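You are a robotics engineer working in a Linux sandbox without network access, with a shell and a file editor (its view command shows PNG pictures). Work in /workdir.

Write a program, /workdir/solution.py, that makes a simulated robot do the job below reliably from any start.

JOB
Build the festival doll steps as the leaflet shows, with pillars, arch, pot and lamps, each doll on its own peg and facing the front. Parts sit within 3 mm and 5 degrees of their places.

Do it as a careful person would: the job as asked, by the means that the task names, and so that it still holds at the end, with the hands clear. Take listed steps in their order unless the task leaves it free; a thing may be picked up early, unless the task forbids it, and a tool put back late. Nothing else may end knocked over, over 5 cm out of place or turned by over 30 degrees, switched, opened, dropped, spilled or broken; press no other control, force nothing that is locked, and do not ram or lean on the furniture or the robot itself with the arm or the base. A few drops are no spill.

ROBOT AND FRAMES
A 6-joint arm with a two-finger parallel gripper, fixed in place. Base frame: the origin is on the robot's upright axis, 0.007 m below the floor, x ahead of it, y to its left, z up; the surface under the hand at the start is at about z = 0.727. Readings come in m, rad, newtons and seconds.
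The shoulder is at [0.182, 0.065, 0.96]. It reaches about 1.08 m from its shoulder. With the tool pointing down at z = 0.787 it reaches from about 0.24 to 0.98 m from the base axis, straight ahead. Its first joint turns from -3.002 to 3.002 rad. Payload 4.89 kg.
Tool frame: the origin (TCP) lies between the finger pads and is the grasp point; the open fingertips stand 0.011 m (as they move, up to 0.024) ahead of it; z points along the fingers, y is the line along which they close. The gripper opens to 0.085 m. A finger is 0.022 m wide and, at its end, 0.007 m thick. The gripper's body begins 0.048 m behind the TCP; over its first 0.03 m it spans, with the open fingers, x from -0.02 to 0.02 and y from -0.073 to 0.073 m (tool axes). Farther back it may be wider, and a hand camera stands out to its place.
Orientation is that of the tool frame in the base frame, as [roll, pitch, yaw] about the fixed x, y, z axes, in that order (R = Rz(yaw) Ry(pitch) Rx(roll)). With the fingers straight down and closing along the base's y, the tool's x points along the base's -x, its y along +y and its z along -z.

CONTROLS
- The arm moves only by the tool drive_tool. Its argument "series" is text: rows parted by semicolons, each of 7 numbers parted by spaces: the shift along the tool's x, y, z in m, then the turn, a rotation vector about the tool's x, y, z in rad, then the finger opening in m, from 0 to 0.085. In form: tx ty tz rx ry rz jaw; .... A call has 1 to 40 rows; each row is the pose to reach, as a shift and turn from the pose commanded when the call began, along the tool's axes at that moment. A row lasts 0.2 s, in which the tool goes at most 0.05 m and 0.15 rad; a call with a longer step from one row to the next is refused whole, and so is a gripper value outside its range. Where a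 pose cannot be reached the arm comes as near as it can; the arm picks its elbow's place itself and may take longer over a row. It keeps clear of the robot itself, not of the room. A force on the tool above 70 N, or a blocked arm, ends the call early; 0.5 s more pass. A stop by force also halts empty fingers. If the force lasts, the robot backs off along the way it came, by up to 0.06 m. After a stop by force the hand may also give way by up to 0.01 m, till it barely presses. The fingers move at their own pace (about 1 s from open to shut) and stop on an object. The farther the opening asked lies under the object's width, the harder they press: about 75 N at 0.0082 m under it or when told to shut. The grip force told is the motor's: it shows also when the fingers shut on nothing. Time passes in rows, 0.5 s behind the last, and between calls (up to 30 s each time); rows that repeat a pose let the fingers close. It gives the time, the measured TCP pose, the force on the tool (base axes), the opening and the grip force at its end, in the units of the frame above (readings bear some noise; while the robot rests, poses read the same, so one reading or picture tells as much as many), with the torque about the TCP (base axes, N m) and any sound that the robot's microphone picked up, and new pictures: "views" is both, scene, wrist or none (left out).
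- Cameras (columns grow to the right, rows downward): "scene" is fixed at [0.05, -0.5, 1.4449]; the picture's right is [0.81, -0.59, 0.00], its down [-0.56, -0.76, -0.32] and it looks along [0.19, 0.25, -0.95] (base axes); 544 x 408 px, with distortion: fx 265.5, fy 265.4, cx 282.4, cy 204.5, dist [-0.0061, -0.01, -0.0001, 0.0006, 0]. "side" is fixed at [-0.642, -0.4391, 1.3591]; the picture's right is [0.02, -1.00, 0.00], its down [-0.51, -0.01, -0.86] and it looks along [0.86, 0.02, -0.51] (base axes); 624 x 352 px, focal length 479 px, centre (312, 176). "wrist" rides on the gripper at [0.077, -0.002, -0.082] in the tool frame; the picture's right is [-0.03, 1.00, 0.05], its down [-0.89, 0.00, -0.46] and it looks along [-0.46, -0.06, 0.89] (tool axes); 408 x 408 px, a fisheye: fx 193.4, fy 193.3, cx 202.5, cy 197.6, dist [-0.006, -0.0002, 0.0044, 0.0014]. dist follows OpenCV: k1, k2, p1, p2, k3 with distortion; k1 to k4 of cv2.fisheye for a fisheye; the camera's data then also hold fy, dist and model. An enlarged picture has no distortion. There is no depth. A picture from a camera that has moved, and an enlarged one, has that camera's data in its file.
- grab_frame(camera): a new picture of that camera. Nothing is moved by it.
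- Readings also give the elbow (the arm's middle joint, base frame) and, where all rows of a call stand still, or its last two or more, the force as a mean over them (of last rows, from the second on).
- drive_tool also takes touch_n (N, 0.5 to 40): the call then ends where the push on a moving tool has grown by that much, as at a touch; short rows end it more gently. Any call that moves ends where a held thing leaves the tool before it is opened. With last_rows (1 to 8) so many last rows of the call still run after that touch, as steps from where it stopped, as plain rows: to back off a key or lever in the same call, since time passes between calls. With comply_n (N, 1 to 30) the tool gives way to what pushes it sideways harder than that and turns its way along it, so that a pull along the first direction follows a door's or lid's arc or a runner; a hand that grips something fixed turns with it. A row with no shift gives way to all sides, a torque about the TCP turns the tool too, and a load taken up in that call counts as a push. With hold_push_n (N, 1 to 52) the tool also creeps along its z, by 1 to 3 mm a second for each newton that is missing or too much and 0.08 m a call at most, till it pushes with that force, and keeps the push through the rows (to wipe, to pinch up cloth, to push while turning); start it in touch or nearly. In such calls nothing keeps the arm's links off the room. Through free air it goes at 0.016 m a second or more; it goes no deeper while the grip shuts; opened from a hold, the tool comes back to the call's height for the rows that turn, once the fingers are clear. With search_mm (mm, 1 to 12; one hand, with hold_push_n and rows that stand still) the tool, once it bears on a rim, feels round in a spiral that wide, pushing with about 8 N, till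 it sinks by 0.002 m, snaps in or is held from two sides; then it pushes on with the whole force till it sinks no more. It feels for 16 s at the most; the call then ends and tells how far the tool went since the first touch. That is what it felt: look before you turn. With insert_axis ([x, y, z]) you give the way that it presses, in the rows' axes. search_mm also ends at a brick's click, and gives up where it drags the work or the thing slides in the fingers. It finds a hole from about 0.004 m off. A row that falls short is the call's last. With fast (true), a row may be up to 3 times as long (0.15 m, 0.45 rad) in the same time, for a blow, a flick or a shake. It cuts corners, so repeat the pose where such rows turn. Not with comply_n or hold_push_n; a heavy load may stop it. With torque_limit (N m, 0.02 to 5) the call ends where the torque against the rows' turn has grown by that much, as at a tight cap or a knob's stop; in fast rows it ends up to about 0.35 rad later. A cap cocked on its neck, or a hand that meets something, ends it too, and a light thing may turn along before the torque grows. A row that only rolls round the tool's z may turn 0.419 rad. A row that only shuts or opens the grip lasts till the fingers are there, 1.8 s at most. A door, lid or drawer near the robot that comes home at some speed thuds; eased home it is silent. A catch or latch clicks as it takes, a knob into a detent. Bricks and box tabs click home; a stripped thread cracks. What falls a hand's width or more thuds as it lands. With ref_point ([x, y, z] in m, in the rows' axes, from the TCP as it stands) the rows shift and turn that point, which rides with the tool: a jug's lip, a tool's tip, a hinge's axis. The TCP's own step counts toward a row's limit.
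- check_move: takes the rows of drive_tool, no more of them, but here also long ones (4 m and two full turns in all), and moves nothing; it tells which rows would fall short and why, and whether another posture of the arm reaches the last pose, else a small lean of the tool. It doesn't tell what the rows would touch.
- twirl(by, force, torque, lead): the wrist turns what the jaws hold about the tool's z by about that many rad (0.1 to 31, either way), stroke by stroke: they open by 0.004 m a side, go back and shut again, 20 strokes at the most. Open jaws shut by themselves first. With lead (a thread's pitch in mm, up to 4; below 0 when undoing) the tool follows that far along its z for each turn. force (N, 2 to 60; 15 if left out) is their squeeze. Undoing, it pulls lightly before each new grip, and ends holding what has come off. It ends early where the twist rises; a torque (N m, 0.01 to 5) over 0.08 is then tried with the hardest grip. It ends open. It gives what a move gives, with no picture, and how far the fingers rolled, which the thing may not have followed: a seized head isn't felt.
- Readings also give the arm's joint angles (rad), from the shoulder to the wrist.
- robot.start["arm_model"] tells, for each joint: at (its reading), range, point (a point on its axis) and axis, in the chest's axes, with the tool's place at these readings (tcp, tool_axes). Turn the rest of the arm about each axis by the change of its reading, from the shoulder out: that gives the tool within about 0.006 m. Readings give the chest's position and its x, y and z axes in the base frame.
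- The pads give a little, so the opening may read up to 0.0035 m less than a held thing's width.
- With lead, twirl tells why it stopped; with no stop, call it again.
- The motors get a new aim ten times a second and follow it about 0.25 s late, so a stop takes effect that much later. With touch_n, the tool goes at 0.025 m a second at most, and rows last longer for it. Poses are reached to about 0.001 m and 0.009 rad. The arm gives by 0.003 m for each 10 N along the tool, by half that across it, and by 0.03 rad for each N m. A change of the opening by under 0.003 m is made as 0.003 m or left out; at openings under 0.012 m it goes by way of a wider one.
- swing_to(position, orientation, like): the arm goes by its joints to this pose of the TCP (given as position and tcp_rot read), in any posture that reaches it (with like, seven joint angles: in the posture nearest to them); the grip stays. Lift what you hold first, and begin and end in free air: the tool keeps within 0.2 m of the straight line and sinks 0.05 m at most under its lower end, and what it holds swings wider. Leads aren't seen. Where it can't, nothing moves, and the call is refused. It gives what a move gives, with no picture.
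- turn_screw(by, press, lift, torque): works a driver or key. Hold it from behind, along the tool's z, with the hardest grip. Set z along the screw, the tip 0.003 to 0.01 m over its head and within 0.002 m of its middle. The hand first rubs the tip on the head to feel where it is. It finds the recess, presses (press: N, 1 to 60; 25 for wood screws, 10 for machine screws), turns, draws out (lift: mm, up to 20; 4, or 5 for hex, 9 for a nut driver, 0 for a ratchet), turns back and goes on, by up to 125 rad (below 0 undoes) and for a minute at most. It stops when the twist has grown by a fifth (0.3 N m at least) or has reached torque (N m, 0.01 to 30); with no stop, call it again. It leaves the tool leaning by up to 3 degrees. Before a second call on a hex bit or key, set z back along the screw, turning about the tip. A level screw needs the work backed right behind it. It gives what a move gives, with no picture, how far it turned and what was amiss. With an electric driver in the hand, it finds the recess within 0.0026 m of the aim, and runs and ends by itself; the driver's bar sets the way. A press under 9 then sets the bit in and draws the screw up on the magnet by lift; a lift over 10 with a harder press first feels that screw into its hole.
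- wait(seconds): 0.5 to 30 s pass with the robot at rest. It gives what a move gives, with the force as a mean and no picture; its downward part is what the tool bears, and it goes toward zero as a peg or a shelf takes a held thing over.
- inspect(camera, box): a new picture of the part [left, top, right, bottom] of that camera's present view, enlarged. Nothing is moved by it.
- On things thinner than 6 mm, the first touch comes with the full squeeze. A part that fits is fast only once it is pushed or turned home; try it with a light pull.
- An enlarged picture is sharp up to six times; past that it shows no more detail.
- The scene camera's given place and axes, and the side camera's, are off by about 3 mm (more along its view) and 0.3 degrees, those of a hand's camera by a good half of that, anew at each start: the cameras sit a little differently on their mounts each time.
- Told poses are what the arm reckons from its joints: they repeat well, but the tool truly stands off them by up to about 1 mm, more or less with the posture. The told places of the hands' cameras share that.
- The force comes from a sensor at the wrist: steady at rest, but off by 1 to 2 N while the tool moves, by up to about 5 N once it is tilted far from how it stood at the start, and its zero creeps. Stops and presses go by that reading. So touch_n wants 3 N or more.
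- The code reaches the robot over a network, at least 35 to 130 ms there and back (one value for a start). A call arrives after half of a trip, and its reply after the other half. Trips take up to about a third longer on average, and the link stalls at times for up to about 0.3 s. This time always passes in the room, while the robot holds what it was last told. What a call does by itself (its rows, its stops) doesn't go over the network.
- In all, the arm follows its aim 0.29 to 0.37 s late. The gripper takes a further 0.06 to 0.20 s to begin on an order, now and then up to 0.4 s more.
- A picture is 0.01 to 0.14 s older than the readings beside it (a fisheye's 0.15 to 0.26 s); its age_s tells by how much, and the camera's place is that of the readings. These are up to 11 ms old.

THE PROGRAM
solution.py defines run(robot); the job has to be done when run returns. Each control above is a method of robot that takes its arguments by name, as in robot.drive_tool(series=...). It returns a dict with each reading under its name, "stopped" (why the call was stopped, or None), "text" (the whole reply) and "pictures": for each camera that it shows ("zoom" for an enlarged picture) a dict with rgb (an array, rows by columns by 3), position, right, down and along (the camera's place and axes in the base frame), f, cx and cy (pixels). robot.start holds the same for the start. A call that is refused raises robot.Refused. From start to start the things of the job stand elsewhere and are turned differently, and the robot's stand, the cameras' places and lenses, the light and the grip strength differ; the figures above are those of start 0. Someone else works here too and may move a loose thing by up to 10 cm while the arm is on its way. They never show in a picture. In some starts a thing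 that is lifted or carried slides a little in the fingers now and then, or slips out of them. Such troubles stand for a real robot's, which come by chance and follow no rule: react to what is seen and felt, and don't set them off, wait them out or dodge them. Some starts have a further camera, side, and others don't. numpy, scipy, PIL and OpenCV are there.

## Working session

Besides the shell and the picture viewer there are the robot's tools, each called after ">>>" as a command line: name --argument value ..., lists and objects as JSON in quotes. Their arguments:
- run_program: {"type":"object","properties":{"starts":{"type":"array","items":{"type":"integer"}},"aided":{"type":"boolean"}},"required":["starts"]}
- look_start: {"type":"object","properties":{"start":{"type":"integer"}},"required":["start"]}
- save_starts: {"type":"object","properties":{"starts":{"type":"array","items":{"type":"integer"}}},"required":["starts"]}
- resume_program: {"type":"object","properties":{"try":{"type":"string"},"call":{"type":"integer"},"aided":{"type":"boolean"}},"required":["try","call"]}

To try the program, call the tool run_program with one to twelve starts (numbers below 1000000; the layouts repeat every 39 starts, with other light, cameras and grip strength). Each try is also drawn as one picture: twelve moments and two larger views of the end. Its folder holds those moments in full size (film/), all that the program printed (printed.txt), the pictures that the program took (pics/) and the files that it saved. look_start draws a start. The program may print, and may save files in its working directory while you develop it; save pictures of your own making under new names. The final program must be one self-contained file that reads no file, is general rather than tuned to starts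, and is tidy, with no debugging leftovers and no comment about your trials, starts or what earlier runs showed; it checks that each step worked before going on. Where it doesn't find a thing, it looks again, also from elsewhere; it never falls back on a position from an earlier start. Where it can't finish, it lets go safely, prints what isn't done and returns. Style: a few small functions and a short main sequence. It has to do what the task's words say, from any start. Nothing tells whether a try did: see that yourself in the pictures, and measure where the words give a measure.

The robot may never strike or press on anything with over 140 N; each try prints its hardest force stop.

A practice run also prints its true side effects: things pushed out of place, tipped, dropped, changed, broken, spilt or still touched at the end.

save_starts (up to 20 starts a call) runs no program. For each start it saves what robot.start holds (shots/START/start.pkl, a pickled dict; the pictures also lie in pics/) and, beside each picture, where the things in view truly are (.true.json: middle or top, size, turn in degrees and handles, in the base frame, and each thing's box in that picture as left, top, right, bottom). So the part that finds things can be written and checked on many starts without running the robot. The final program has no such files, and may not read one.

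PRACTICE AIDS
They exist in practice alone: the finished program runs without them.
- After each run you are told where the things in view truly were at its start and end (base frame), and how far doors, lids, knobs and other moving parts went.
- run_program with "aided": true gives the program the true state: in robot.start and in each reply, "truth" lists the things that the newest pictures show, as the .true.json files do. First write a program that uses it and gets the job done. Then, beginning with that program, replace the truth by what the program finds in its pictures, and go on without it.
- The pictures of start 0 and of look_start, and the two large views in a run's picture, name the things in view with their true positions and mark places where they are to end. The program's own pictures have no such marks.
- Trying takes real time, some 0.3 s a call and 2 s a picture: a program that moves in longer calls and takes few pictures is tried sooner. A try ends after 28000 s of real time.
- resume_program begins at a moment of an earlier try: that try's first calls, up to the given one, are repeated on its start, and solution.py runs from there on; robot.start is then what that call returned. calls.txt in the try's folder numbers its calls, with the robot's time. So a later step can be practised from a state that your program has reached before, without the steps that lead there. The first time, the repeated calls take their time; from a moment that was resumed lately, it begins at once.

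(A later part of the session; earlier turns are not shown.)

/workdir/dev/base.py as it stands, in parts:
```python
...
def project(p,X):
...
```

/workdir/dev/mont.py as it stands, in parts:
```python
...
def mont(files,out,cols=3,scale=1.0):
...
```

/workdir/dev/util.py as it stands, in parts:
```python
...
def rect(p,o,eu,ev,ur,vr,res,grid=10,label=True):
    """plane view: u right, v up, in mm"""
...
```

View /workdir/v/a.png

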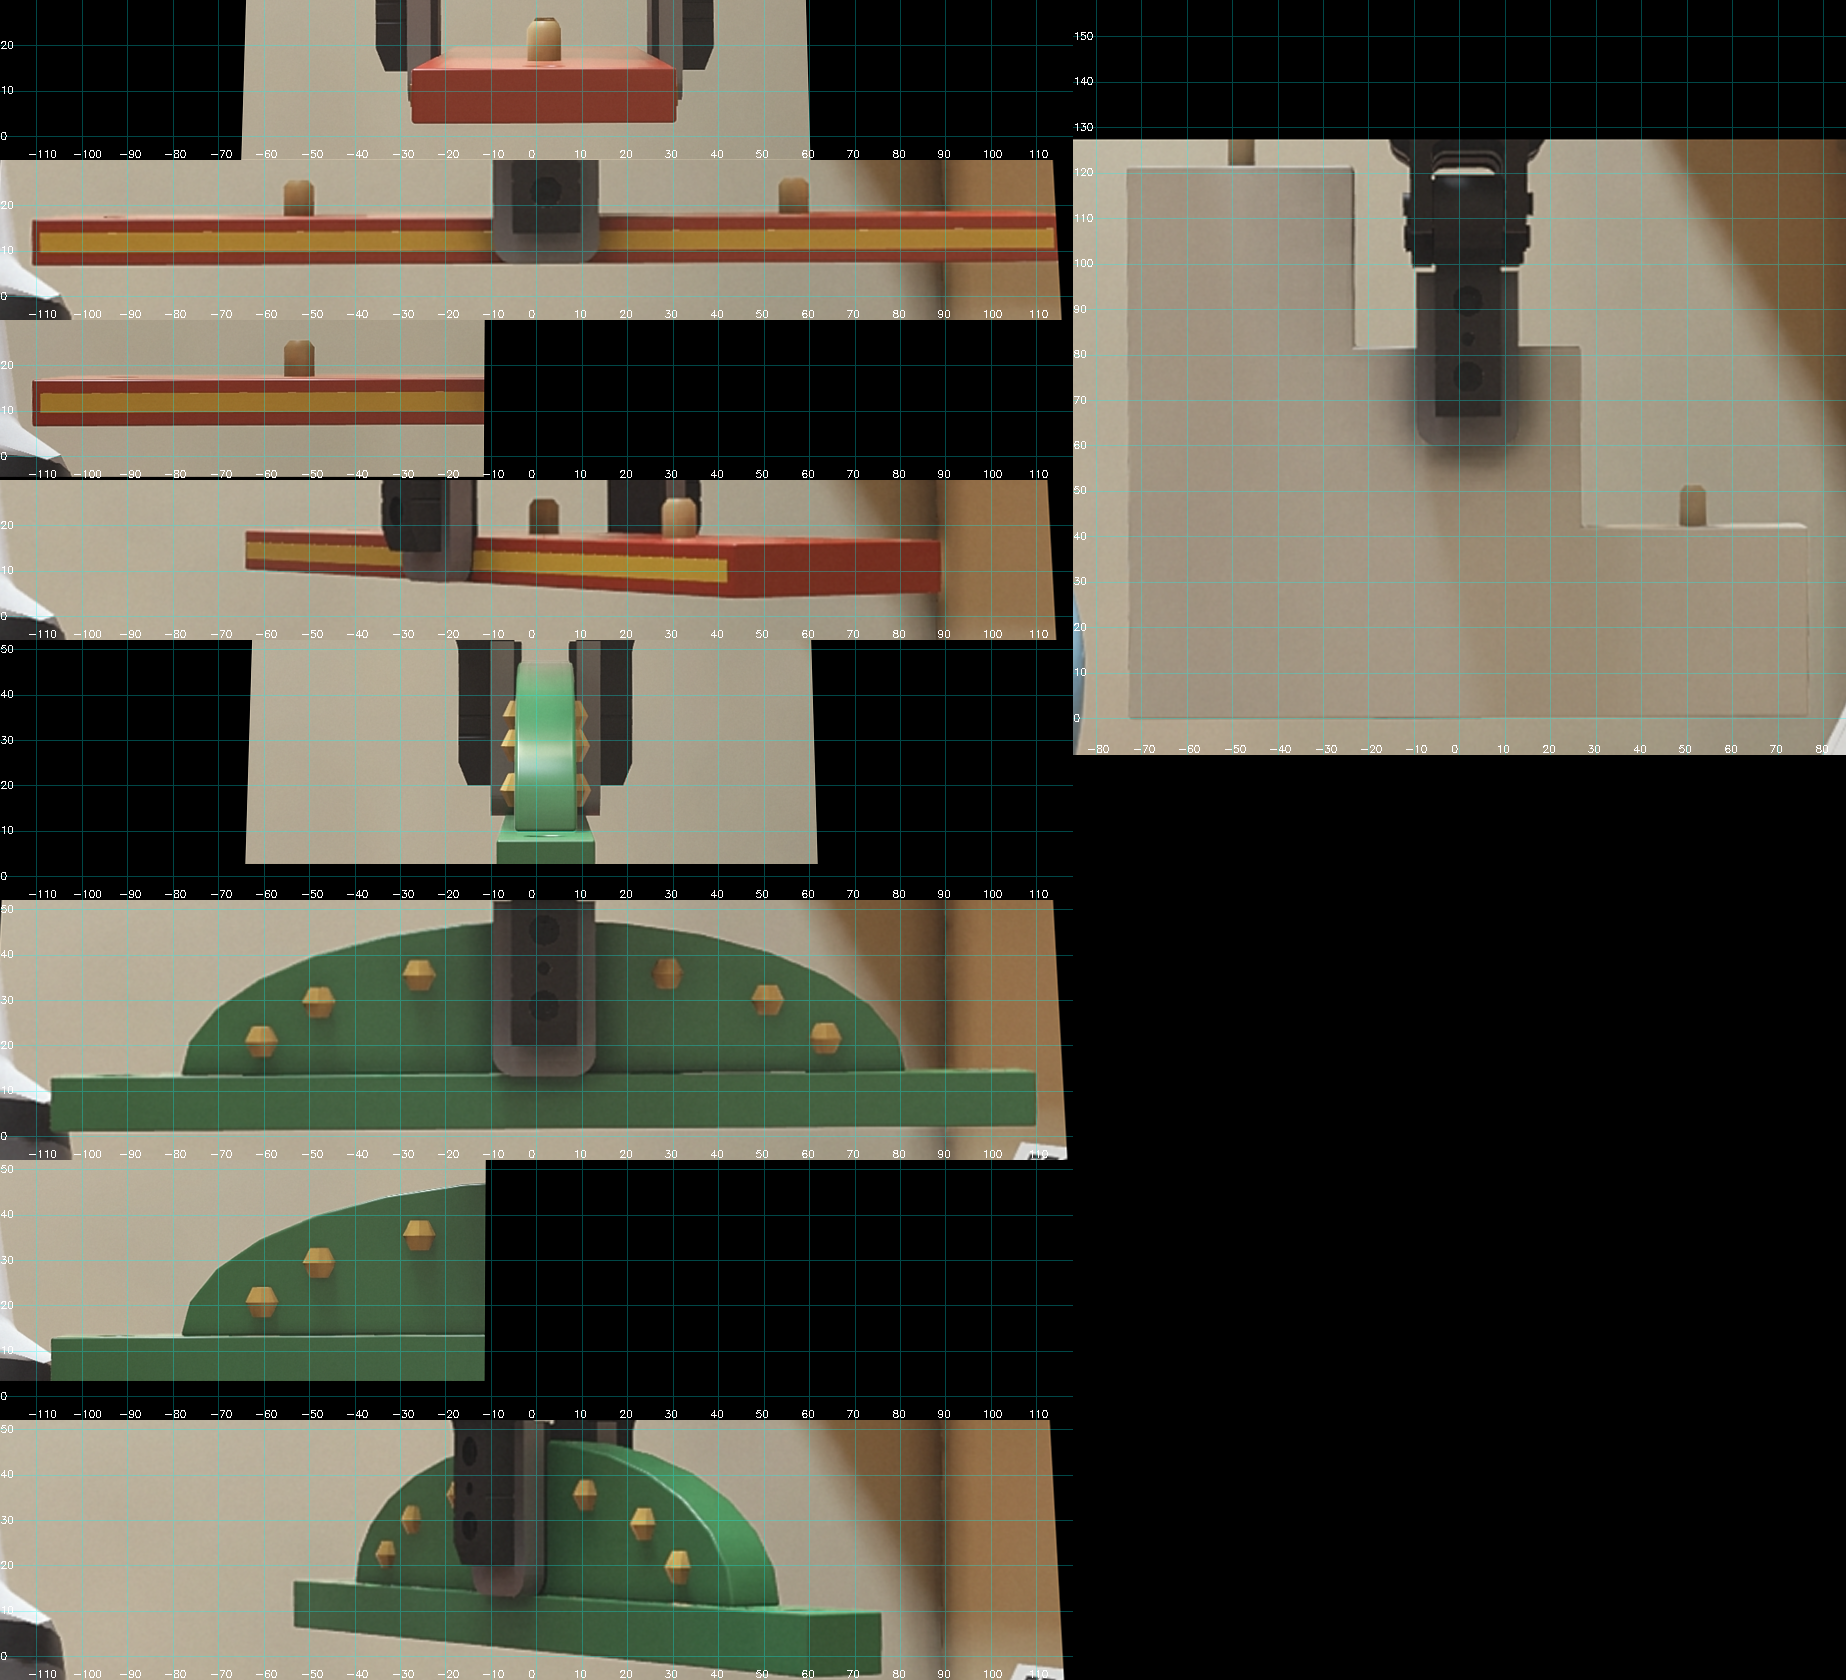

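View /workdir/v/b.png

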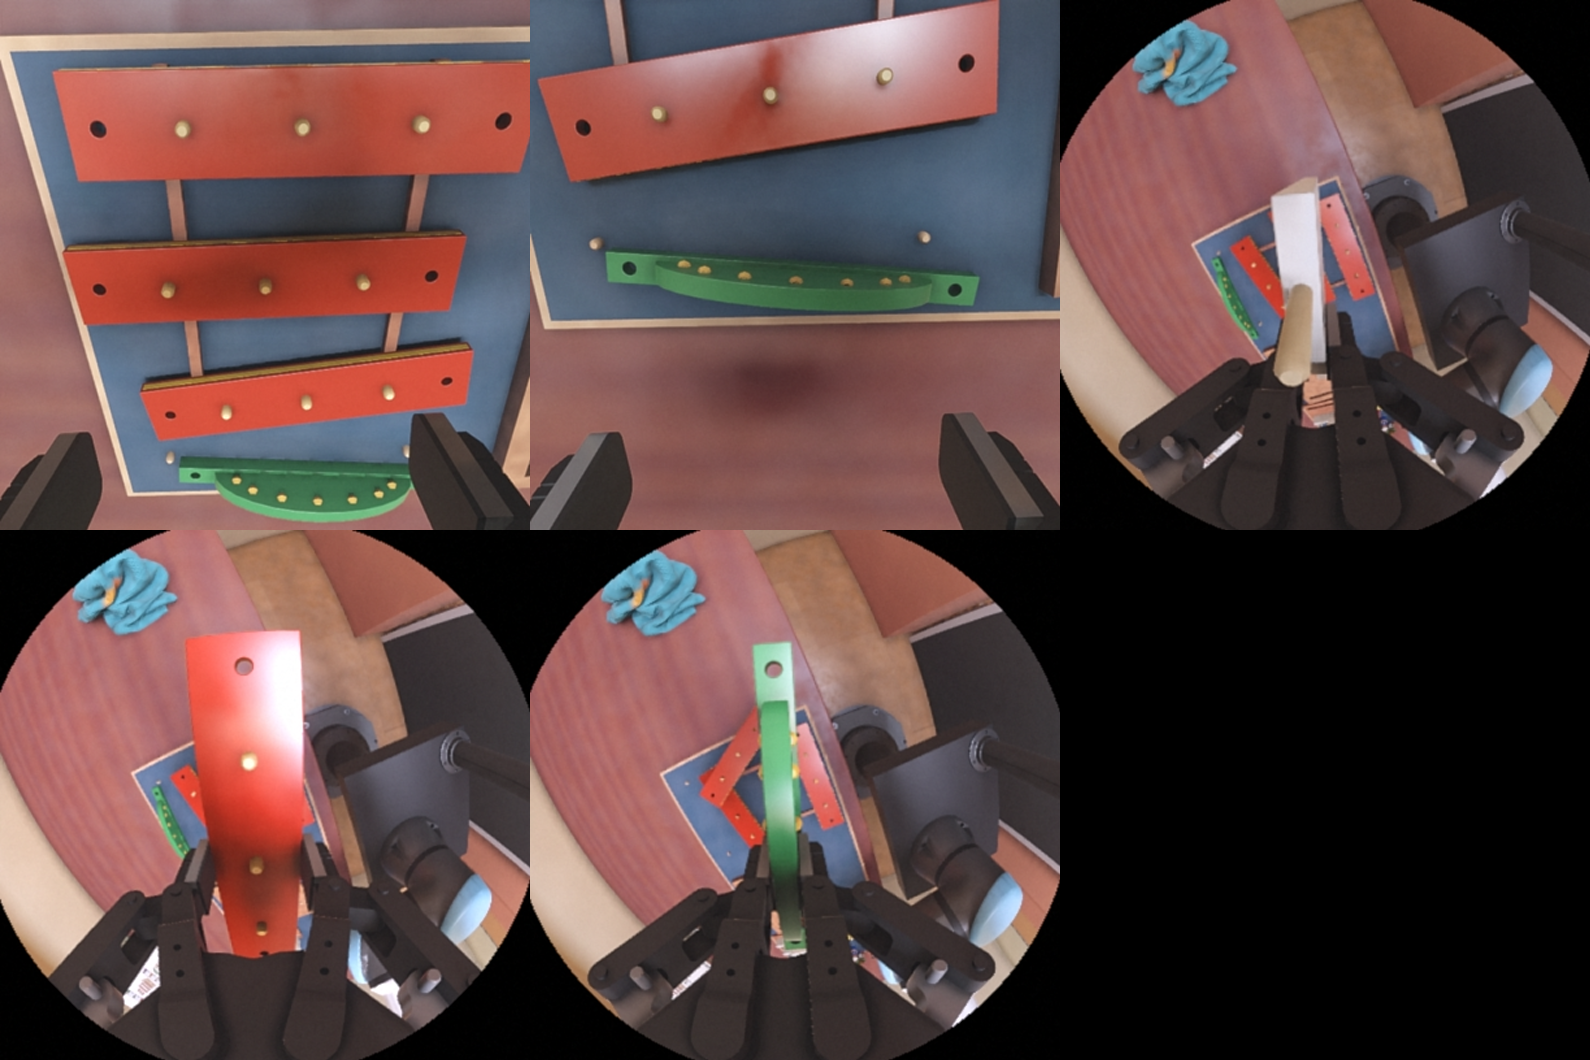

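```bash
cd /workdir; python3 -c "
from dev.util import *
S=pickle.load(open('runs/005_start23/data.pkl','rb')); D=S['D']; t=S['t'][0]
y=np.radians(t['yaw']); ex=np.array([np.cos(y),np.sin(y),0]); ey=np.array([-np.sin(y),np.cos(y),0]); k=1.001*.9577
o=np.array(t['centre'])+[0,0,0.0125]
a=rect(D[4],o,ex*k,ey*k,(-130,130),(-120,120),0.33)
ims=[]
for i in range(1,13):
    s=pickle.load(open(f'shots/{i}/start.pkl','rb'))
    best=None
    for c in ('scene','side'):
        p=s['pictures'][c]; X=np.array(s['position'])+[0,0,0.08]; u=project(p,X)[0]; d=X-p['position']
        h,w=p['rgb'].shape[:2]
        sc=abs(d[1])/np.linalg.norm(d)-(0 if 20<u[0]<w-20 and 10<u[1]<h-20 else 5)
        if best is None or sc>best[0]: best=(sc,p,X)
    _,p,X=best
    ims.append(rect(p,X,p['right'],-p['down'],(-110,110),(-110,110),0.91,0))
mont(ims,'v/b.png',4); b=cv2.imread('v/b.png')
cv2.imwrite('v/a.png',np.hstack([a[:726],b[:726]]))
# gaps
for i in range(39):
    t=json.load(open(f'shots/{i}/pics/000_scene.true.json'))['things']
    F=np.array([x['centre'][:2] for x in t if x['size'][0]==x['size'][1]])
    d=np.linalg.norm(F[:,None]-F,axis=2)+np.eye(len(F))
    g=[]
    for a in (3,4,5):
        y=np.radians(t[a]['yaw']); ey=np.array([-np.sin(y),np.cos(y)]); ex=np.array([np.cos(y),np.sin(y)]); m=1
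        for b in (3,4,5,8):
            if a==b: continue
            yb=np.radians(t[b]['yaw']); Rb=np.array([[np.cos(yb),np.sin(yb)],[-np.sin(yb),np.cos(yb)]])
            for sg in (-1,1):
                for q in (-.011,.011):
                    P=Rb@(np.array(t[a]['centre'][:2])+sg*ey*t[a]['size'][1]/2+q*ex-t[b]['centre'][:2])
                    m=min(m,np.linalg.norm(np.maximum(abs(P)-np.array(t[b]['size'][:2])/2,0)))
        g.append(round(m*1000))
    print(i,round(d.min()*1000),g,[x['tilt'] for x in t[3:6] if x['tilt']],end=' | ')
"
```

```text
0 39 [33, 16, 16] [] | 1 43 [29, 31, 34] [] | 2 38 [20, 20, 45] [] | 3 55 [14, 16, 43] [] | 4 36 [26, 19, 18] [] | 5 43 [41, 39, 35] [4] | 6 42 [34, 36, 39] [] | 7 42 [26, 26, 34] [] | 8 46 [20, 21, 24] [] | 9 51 [32, 28, 23] [4] | 10 37 [28, 17, 16] [] | 11 42 [38, 30, 29] [] | 12 41 [23, 24, 42] [] | 13 44 [23, 16, 16] [] | 14 38 [34, 14, 14] [] | 15 37 [44, 37, 40] [] | 16 49 [34, 35, 42] [] | 17 40 [34, 19, 23] [6] | 18 46 [24, 32, 43] [] | 19 41 [32, 30, 29] [] | 20 38 [39, 27, 24] [] | 21 40 [41, 33, 30] [] | 22 62 [35, 28, 29] [] | 23 33 [30, 19, 19] [] | 24 42 [15, 15, 33] [] | 25 50 [25, 25, 26] [2] | 26 41 [36, 32, 38] [] | 27 46 [19, 19, 27] [] | 28 42 [24, 20, 21] [] | 29 46 [29, 22, 22] [] | 30 39 [22, 23, 43] [] | 31 36 [29, 29, 30] [] | 32 55 [56, 23, 24] [] | 33 50 [39, 19, 18] [] | 34 42 [16, 16, 25] [] | 35 47 [45, 23, 23] [] | 36 45 [31, 26, 26] [] | 37 39 [15, 16, 32] [] | 38 36 [34, 27, 28] [] | 
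```

View /workdir/v/a.png

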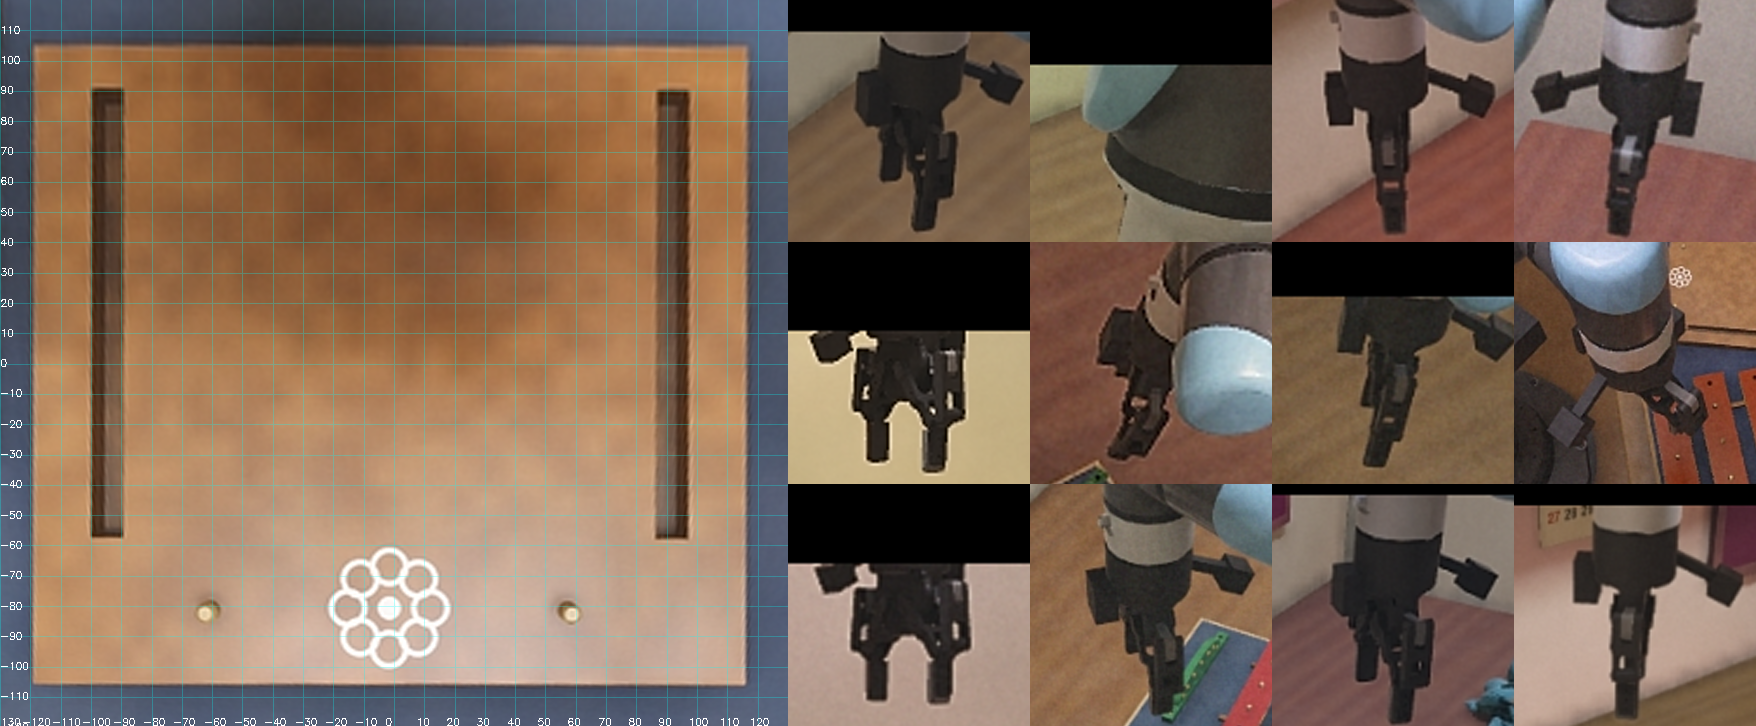

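```bash
mkdir -p /workdir/src; cd /workdir; cat > src/a_geo.py <<'E'
"""Builds the festival doll steps.

Every part has a model of its edges, which is fitted to pictures of the hand's camera: to find the part, to
see how it sits in the fingers, to see its seat, and to check it afterwards. Models are in mm, the rest in m.
"""
import cv2
import numpy as np
from scipy import fft, ndimage
from scipy.optimize import linear_sum_assignment
from scipy.spatial.transform import Rotation

MM = 0.001
DEG = np.pi / 180
UP = np.array([0.0, 0.0, 1.0])
norm, inverse = np.linalg.norm, np.linalg.inv


class Trouble(Exception):
    """A step did not work."""


# ---------------------------------------------------------------- poses

def pose(at=(0, 0, 0), yaw=0.0, pitch=0.0, roll=0.0):
    T = np.eye(4)
    T[:3, :3], T[:3, 3] = Rotation.from_euler("xyz", [roll, pitch, yaw]).as_matrix(), at
    return T


def apply(T, points):
    return np.asarray(points) @ T[:3, :3].T + T[:3, 3]


def moved(T, shift=(0, 0, 0), turn=(0, 0, 0)):
    """T shifted, and turned about its own origin, both in the outer axes."""
    out = T.copy()
    out[:3, :3] = Rotation.from_rotvec(turn).as_matrix() @ T[:3, :3]
    out[:3, 3] += shift
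    return out


def turn_between(A, B):
    return Rotation.from_matrix(B[:3, :3] @ A[:3, :3].T).as_rotvec()


def heading(T):
    return np.arctan2(T[1, 0], T[0, 0])


def tilt(T):
    return np.arccos(np.clip(T[2, 2], -1, 1))


def wrap(angle):
    return (angle + np.pi) % (2 * np.pi) - np.pi


def toward(yaw):
    return np.stack([np.cos(yaw), np.sin(yaw), np.zeros_like(yaw, float)], -1)


def unit(v):
    return v / (norm(v, axis=-1, keepdims=True) + 1e-12)


E
cat > src/b_shapes.py <<'E'
# ---------------------------------------------------------------- shapes

def ray_box(box, points, eye):
    """The stretch of each line from a point (0) to the eye (1) that lies in the box."""
    ends = (box[:, None] - points) / (eye - points + 1e-9)
    return np.maximum(ends.min(0).max(1), 0), np.minimum(ends.max(0).min(1), 1)


def box_gap(box, points):
    return norm(np.maximum(np.maximum(box[0] - points, points - box[1]), 0), axis=-1)


def block(x0, x1, y0, y1, z0, z1):
    return np.sort(np.array([[x0, y0, z0], [x1, y1, z1]], float), axis=0)


def box_skin(box, step=6.0):
    axes = [np.linspace(a, b, int((b - a) / step) + 2) for a, b in box.T]
    grid = np.stack(np.meshgrid(*axes), -1).reshape(-1, 3)
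    return grid[np.isclose(grid[:, None], box).any((1, 2))]


class Lathe:
    """An upright turned piece; its profile is rows of (z, radius, colour of the band below)."""

    def __init__(self, rows, at=(0, 0, 0)):
        self.at = np.array(at, float)
        self.z, self.r = np.array([row[:2] for row in rows], float).T
        self.colours = np.array([row[2] for row in rows[1:]])
        self.slope = unit(np.stack([np.diff(self.z), np.diff(self.r)], 1))
        self.box = block(-self.r.max(), self.r.max(), -self.r.max(), self.r.max(), self.z[0], self.z[-1]) + self.at

    def levels(self, step):
        """Band number, z and radius at even steps along the profile."""
        run = np.r_[0, np.cumsum(np.hypot(np.diff(self.z), np.diff(self.r)))]
        at = np.arange(step / 2, run[-1], step)
        return np.searchsorted(run, at) - 1, np.interp(at, run, self.z), np.interp(at, run, self.r)

    def circles(self, z, r, step):
        """Points round these circles: circle number, point, outward direction."""
        counts = np.maximum(2 * np.pi * r / step, 4).astype(int) // 2 * 2
        which = np.repeat(np.arange(len(r)), counts)
        out = toward(np.concatenate([(np.arange(n) + 0.5) * 2 * np.pi / n for n in counts]))
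        return which, self.at + out * r[which, None] + UP * z[which, None], out

    def skin(self, step):
        band, z, r = self.levels(step)
        which, points, out = self.circles(z, r, step)
        band = band[which]
        return points, out * self.slope[band, :1] - UP * self.slope[band, 1:], self.colours[band]

    def edges(self, eye):
        """Rims, colour borders and the two flanks as seen from the eye: points and tangents."""
        below, above = np.vstack([[0, 1], self.slope]), np.vstack([self.slope, [0, -1]])
        marked = ((below * above).sum(1) < 0.6) | np.r_[False, self.colours[1:] != self.colours[:-1], False]
        which, rims, out = self.circles(self.z, self.r, 1.5)
        faces = [((out * s[which, :1] - UP * s[which, 1:]) * (eye - rims)).sum(1) > 0 for s in (below, above)]
        keep = ((faces[0] != faces[1]) | (marked[which] & faces[0])) & (self.r[which] > 0.5)
        points, tangents = [rims[keep]], [np.cross(UP, out[keep])]
        band, z, r = self.levels(1.3)
        to_eye, (dz, dr) = eye - self.at, self.slope[band].T
        cos = (r + dr * (to_eye[2] - z) / (dz + 1e-9)) / (norm(to_eye[:2]) + 1e-9)
        ok = abs(cos) < 0.93
        for sign in (-1, 1):
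            out = toward(np.arctan2(to_eye[1], to_eye[0]) + sign * np.arccos(cos[ok]))
            points.append(self.at + out * r[ok, None] + UP * z[ok, None])
            tangents.append(out * dr[ok, None] + UP * dz[ok, None])
        return np.vstack(points), np.vstack(tangents)

    def hides(self, points, eye):
        t0, t1 = ray_box(self.box, points, eye)
        hit = t0 < t1
        t = np.linspace(t0[hit], t1[hit], 24)[..., None]
        p = points[hit] * (1 - t) + eye * t - self.at
        inside = np.hypot(p[..., 0], p[..., 1]) < np.interp(p[..., 2], self.z, self.r) - 0.2
        hit[hit] = (inside & (p[..., 2] < self.z[-1] - 0.1)).any(0)
        return hit


class Shape:
    """A rigid thing: the lines that show on it, and the boxes and turned pieces that fill it."""

    def __init__(self, lines=(), boxes=(), lathes=()):
        self.boxes, self.lathes = list(boxes), list(lathes)
        self.solids = self.boxes + [lathe.box for lathe in self.lathes]
        self.box = np.array([np.min(self.solids, (0, 1)), np.max(self.solids, (0, 1))])
        points, tangents = [np.empty((0, 3))], [np.empty((0, 3))]
        for line in lines:
            for a, b in zip(np.array(line[:-1], float), np.array(line[1:], float)):
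                n = max(1, int(norm(b - a) / 2.5))
                points.append(a + np.outer((np.arange(n) + 0.5) / n, b - a))
                tangents.append(np.tile(unit(b - a), (n, 1)))
        self.drawn = np.vstack(points), np.vstack(tangents)

    def cloud(self):
        return np.vstack([box_skin(b) for b in self.boxes] + [lathe.skin(3.5)[0] for lathe in self.lathes])

    def hides(self, points, eye):
        hidden = np.zeros(len(points), bool)
        if np.less(*ray_box(self.box, points, eye)).any():
            for box in self.boxes:
                hidden |= np.less(*ray_box(box + [[0.05], [-0.05]], points, eye))
            for lathe in self.lathes:
                hidden |= lathe.hides(points, eye)
        return hidden

    def edges(self, eye):
        points, tangents = map(np.vstack, zip(self.drawn, *(lathe.edges(eye) for lathe in self.lathes)))
        seen = ~self.hides(points, eye)
        return points[seen], tangents[seen]


def ring(x, y, z, r, n=20):
    return (x, y, z) + r / np.cos(np.pi / n) * toward(np.linspace(0, 2 * np.pi, n + 1))


def frame(x, y, z, half_x, half_y):
    return [(x + i * half_x, y + j * half_y, z) for i, j in ((1, 1), (1, -1), (-1, -1), (-1, 1), (1, 1))]


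def faces(outline, half):
    """An outline in x and z, drawn on both faces of a plate."""
    return [[(x, y, z) for x, z in outline] for y in (-half, half)]


def plate(outline, half):
    return faces(outline + outline[:1], half) + [[(x, -half, z), (x, half, z)] for x, z in outline]


def bar(half_x, half_y, height):
    return plate([(-half_x, 0), (half_x, 0), (half_x, height), (-half_x, height)], half_y)


def peg(x, y, z, height, r):
    return Lathe([(0, r, ""), (height - 2, r, "wood"), (height, r - 1.2, "wood"), (height + 0.01, 0, "wood")], (x, y, z))


E
cat > src/d_see.py <<'E'
# ---------------------------------------------------------------- fitting models to pictures

class Body:
    """A shape at a pose; size is the metres that one of the shape's units measures."""

    def __init__(self, shape, T=None, size=MM):
        self.shape, self.T, self.size = shape, T, size

    def outer(self, points):
        return apply(self.T, np.asarray(points) * self.size)

    def inner(self, points):
        return apply(inverse(self.T), points) / self.size

    def hides(self, points, eye):
        return self.shape.hides(self.inner(points), self.inner(eye))


class View:
    """An enlarged (pinhole) picture; lens holds the corrections to the camera's told place, axes and focus."""

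    def __init__(self, picture, lens=None, hand=None):
        self.rgb = cv2.GaussianBlur(picture["rgb"].astype(np.float32), (0, 0), 0.7)
        self.told = np.eye(4)
        axes = np.stack([picture[k] for k in ("right", "down", "along")], 1)
        self.told[:3, :3], self.told[:3, 3] = Rotation.from_matrix(axes).as_matrix(), picture["position"]
        self.told_f, self.centre, self.hand = picture["f"], np.array([picture["cx"], picture["cy"]]) - HALF, hand
        self.correct(np.zeros(7) if lens is None else lens)

    def correct(self, lens):
        self.T = self.told @ moved(np.eye(4), lens[:3], lens[3:6])
        self.f, self.eye = self.told_f * (1 + lens[6]), self.T[:3, 3]

    def project(self, points):
        c = (points - self.eye) @ self.T[:3, :3]
        return self.centre + self.f * c[..., :2] / np.maximum(c[..., 2:], 1e-3)

    def shows(self, points, others=()):
        uv = self.project(points)
        seen = ((uv > 3) & (uv < np.array(self.rgb.shape[1::-1]) - 4)).all(-1)
        for body in [*others, self.hand]:
            if body is not None and seen.any():
                seen[seen] = ~body.hides(points[seen], self.eye)
        return seen


def sample(image, uv):
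    """The image's values at an array of pixel positions."""
    flat = np.asarray(uv, np.float32).reshape(-1, 2)
    rows = np.pad(flat, ((0, 1024 - len(flat) % 1024), (0, 0))).reshape(-1, 1024, 2)
    out = cv2.remap(image, rows, None, cv2.INTER_LINEAR, borderMode=cv2.BORDER_REPLICATE)
    return out.reshape(-1, *image.shape[2:])[:len(flat)].reshape(*np.shape(uv)[:-1], *image.shape[2:])


def edges_across(view, uv, normal, reach):
    """For each point, the places along its normal (in pixels) where the colour jumps, and how plainly."""
    steps = np.arange(-reach - 2, reach + 3)
    line = uv[:, None] + steps[:, None] * normal[:, None]
    along = normal[:, None, ::-1] * [1, -1]
    colour = sum(sample(view.rgb, line + k * along) for k in (-1.5, 0, 1.5)) / 3
    jump = norm(colour[:, 2:] - colour[:, :-2], axis=-1)
    a, b, c = jump[:, :-2], jump[:, 1:-1], jump[:, 2:]
    peak = (b > a) & (b >= c)
    contrast = b / (colour[:, 2:-2].max(-1) + 40)
    places = steps[2:-2] + peak * 0.5 * (c - a) / np.maximum(2 * b - a - c, 1e-6)
    return places, peak * contrast ** 2 / (contrast ** 2 + 0.08 ** 2)


class Traces:
    """A body's visible edges in one view, with the picture's edges beside them (in m)."""

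    def __init__(self, body, view, others, reach):
        points, tangents = body.shape.edges(body.inner(view.eye))
        seen = view.shows(body.outer(points), others)
        self.view, self.points = view, points[seen]
        there = body.outer(self.points)
        self.uv = view.project(there)
        self.normal = unit(view.project(body.outer(self.points + tangents[seen])) - self.uv)[:, ::-1] * [1, -1]
        self.pixel = ((there - view.eye) @ view.T[:3, 2]) ** 2 / norm(there - view.eye, axis=1) / view.f
        if len(there):
            pixels = int(np.clip(reach / np.median(self.pixel), 3, 60))
            places, self.plain = edges_across(view, self.uv, self.normal, pixels)
            self.places = places * self.pixel[:, None]

    def shifts(self, body):
        return ((self.view.project(body.outer(self.points)) - self.uv) * self.normal).sum(1) * self.pixel

    def pull(self, shifts, slack):
        """Where the nearby edges draw each point, and how surely (0 to 1)."""
        slack = np.maximum(slack, 0.6 * self.pixel)[:, None]
        w = self.plain * np.exp(-0.5 * ((self.places - shifts[:, None]) / slack) ** 2)
        total = w.sum(1) + 1e-12
        return (w * self.places).sum(1) / total, 1.25 * total / (total + 0.25)


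def fit(body, views, spread, reach=4 * MM, others=(), lens=None):
    """Lays the body's edges on those in the views and returns the share of them that are there.

    spread tells how far each figure may be off: x, y, z and three turns in the body's axes, then, when
    the camera is being calibrated, the body's size and the seven figures of the lens.
    """
    spread = np.array(spread, float)
    T, size, first_lens = body.T, body.size, np.copy(lens)
    free = np.eye(len(spread))[spread > 0] * spread

    def take(x):
        d = x @ free
        body.T = T @ moved(np.eye(4), d[:3], d[3:6])
        if lens is not None:
            body.size, lens[:] = size * (1 + d[6]), first_lens + d[7:]
            for view in views:
                view.correct(lens)

    x, sure = np.zeros(len(free)), [0.0]
    for wide, narrow in ((reach / 2, reach / 6), (reach / 5, 0.3 * MM), (0.4 * MM, 0.25 * MM)):
        traces = [t for t in (Traces(body, view, others, 2.5 * wide) for view in views) if len(t.points)]
        if sum(len(t.points) for t in traces) < 25:
            return 0.0
        slopes = []
        for step in np.eye(len(x)) * 0.01:
            take(x + step)
            slopes.append([t.shifts(body) / 0.01 for t in traces])
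        slopes = [np.stack(s, 1) for s in zip(*slopes)]
        J, dx = np.vstack(slopes), np.zeros(len(x))
        for slack in np.geomspace(wide, narrow, 10):
            goal, sure = map(np.concatenate, zip(*(t.pull(s @ dx, slack) for t, s in zip(traces, slopes))))
            JW = J.T * sure / (2.5 * slack) ** 2
            dx = np.linalg.solve(JW @ J + np.eye(len(x)), JW @ goal - x)
        x = x + dx
        take(x)
    return float(np.mean(sure))


E
cat > dev/geom.py <<'E'
from dev.util import mont,pickle,json,rect
import sys
HALF=float(sys.argv[1]) if len(sys.argv)>1 else 0.5
for f in ('a_geo','b_shapes','d_see'): exec(open(f'/workdir/src/{f}.py').read())
def plinth(hx=107.5,hy=120,h=26,sx=-17.5,sy=95,sl=75.5,sw=5.5,px=82,py=60,ph=8,pr=3.3):
    return Shape(bar(hx,hy,h)+[frame(sx,y,h,sl,sw) for y in(-sy,sy)],[block(-hx,hx,-hy,hy,0,h)],[peg(px,y,h,ph,pr) for y in(-py,py)])
def tread(hx=110,hy=24,h=10,x=95,r=3.7,px=55,ph=8,pr=3.3):
    return Shape(bar(hx,hy,h)+[ring(i*x,0,h,r) for i in(-1,1)],[block(-hx,hx,-hy,hy,0,h)],[peg(i*px,0,h,ph,pr) for i in(-1,0,1)])
def hand(w):
    h=w/2; tip=np.sqrt(57**2-(h-6)**2)-32.7
    b=[block(-22,22,-45,45,-48,-100)]
    for s in(-1,1): b+=[block(-12,12,s*(h-1),s*(h+15),tip+1,tip-42),block(-18,18,s*h,s*(h+35),tip-40,-90)]
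    return Shape(boxes=b)
def mkview(d,lens=None,w=85):
    T=np.eye(4);T[:3,:3]=d['tR'];T[:3,3]=d['tp']
    return View(d,lens,Body(hand(w),T))
def draw(v,bodies,k=2):
    im=cv2.resize(v.rgb.astype(np.uint8)[...,::-1],None,fx=k,fy=k,interpolation=cv2.INTER_CUBIC)
    for b in bodies:
        t=Traces(b,v,[o for o in bodies if o is not b],0.001)
        if not len(t.points): continue
        _,s=t.pull(np.zeros(len(t.uv)),0.25*MM)
        for u,q in zip(t.uv,s): cv2.circle(im,tuple(int(x) for x in ((u+.5)*k-.5)*16),12,(0,255,0) if q>0.5 else (0,0,255),-1,cv2.LINE_AA,4)
    return im
LS=[5*MM]*3+[0,0,0.05,0.04]+[2*MM,2*MM,3*MM,0.003,0.003,0.003]
if __name__=='__main__':
  import time
  ims=[]
  for s in (40,2,15,30,38,23):
    S=pickle.load(open(f'runs/005_start{s}/data.pkl','rb')); t=S['t'][0]
    for ff in (1e-9,0.02):
        vs=[mkview(d) for d in S['D'] if d['tag']=='plinth']
        b=Body(plinth(),pose([*t['centre'][:2],t['foot_top_z'][0]],(t['yaw']-90)*DEG),t['size'][0]/240); T0=b.T; s0=b.size
        lens=np.zeros(7); t0=time.time()
        q=fit(b,vs,LS+[ff],8*MM,lens=lens)
        print(s,'%.3f'%q,(b.T[:3,3]-T0[:3,3])*1000,'%.4f'%(b.size/s0),np.round(lens*1000,1),'%.2f'%(time.time()-t0))
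    if s in(2,30): ims+=[draw(v,[b]) for v in vs[:2]]
  mont(ims,'v/a.png',2)
E
python3 -m dev.geom 0.5; python3 -m dev.geom 0
```

```text
40 0.923 [-0.0963 -0.1964 -5.5004] 0.9974 [ 1.2 -0.   0.   0.3 -0.2 -0.1 -0. ] 0.05
40 0.923 [-0.089  -0.2086 -5.479 ] 0.9987 [ 1.2  0.   0.1  0.5 -0.1 -0.2 -1.8] 0.04
2 0.970 [-0.0389  0.207  -9.0001] 1.0032 [-0.4  0.2  0.1  1.5  1.1 -0.8 -0. ] 0.04
2 0.969 [-0.0555  0.2293 -9.0229] 1.0040 [-0.3  0.3  0.2  1.6  1.  -0.8 -1.1] 0.04
15 0.959 [-0.0504 -0.6513 -9.7087] 1.0090 [-2.  -1.2  0.5  1.6 -2.5 -0.9  0. ] 0.04
15 0.958 [-0.0372 -0.6473 -9.7321] 1.0072 [-2.  -1.4  0.5  1.3 -2.5 -0.8  2.3] 0.05
30 0.949 [ 0.2313  0.3859 -5.2604] 0.9897 [-1.5  0.2 -0.2  2.   0.8  0.3 -0. ] 0.04
30 0.949 [ 0.1687  0.4622 -5.3204] 0.9926 [-1.5  0.5 -0.1  2.4  0.7  0.2 -3.7] 0.04
38 0.968 [ 0.5759  0.4181 -8.9132] 1.0027 [ 0.9 -0.5 -0.   2.  -1.3 -0.5  0. ] 0.04
38 0.969 [ 0.5754  0.4122 -8.8983] 1.0024 [ 0.8 -0.5 -0.   1.9 -1.2 -0.5  0.4] 0.04
23 0.975 [-0.6801 -0.3289 -9.8262] 1.0131 [-2.6 -1.1  0.   2.3 -1.2 -0.2 -0. ] 0.04
23 0.975 [-0.6885 -0.3091 -9.8211] 1.0142 [-2.6 -1.   0.1  2.5 -1.3 -0.2 -1.5] 0.05
40 0.923 [-0.105  -0.1917 -5.5807] 0.9973 [ 1.6  0.   0.1 -0.7  0.1  0.   0. ] 0.05
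40 0.923 [-0.1112 -0.182  -5.6147] 0.9963 [ 1.6 -0.1  0.  -0.8  0.   0.   1.4] 0.05
2 0.969 [-0.0274  0.2054 -9.1743] 1.0027 [-0.   0.3  0.3  0.6  1.3 -0.6  0. ] 0.05
2 0.969 [ 0.0016  0.1686 -9.1168] 1.0014 [-0.1  0.2  0.2  0.3  1.4 -0.6  1.7] 0.04
15 0.958 [-0.0534 -0.6437 -9.8144] 1.0090 [-1.6 -1.   0.5  0.9 -2.2 -0.8  0. ] 0.04
15 0.959 [-0.0284 -0.6394 -9.8459] 1.0059 [-1.6 -1.3  0.4  0.4 -2.2 -0.7  4. ] 0.04
30 0.949 [ 0.2352  0.3918 -5.4248] 0.9895 [-1.1  0.3 -0.2  0.9  1.   0.4 -0. ] 0.04
30 0.949 [ 0.2255  0.4034 -5.4373] 0.9900 [-1.1  0.4 -0.1  1.   1.   0.4 -0.6] 0.05
38 0.968 [ 0.5818  0.3922 -8.9131] 1.0017 [ 1.2 -0.4  0.1  1.1 -1.  -0.4  0. ] 0.04
38 0.968 [ 0.5843  0.3536 -8.9162] 1.0000 [ 1.1 -0.6 -0.1  0.7 -0.7 -0.3  2.8] 0.04
23 0.975 [-0.6772 -0.3252 -9.9429] 1.0131 [-2.2 -1.  -0.   1.  -1.  -0.   0. ] 0.04
23 0.975 [-0.6647 -0.3559 -9.9086] 1.0114 [-2.2 -1.1 -0.1  0.8 -1.  -0.   2.1] 0.04
```

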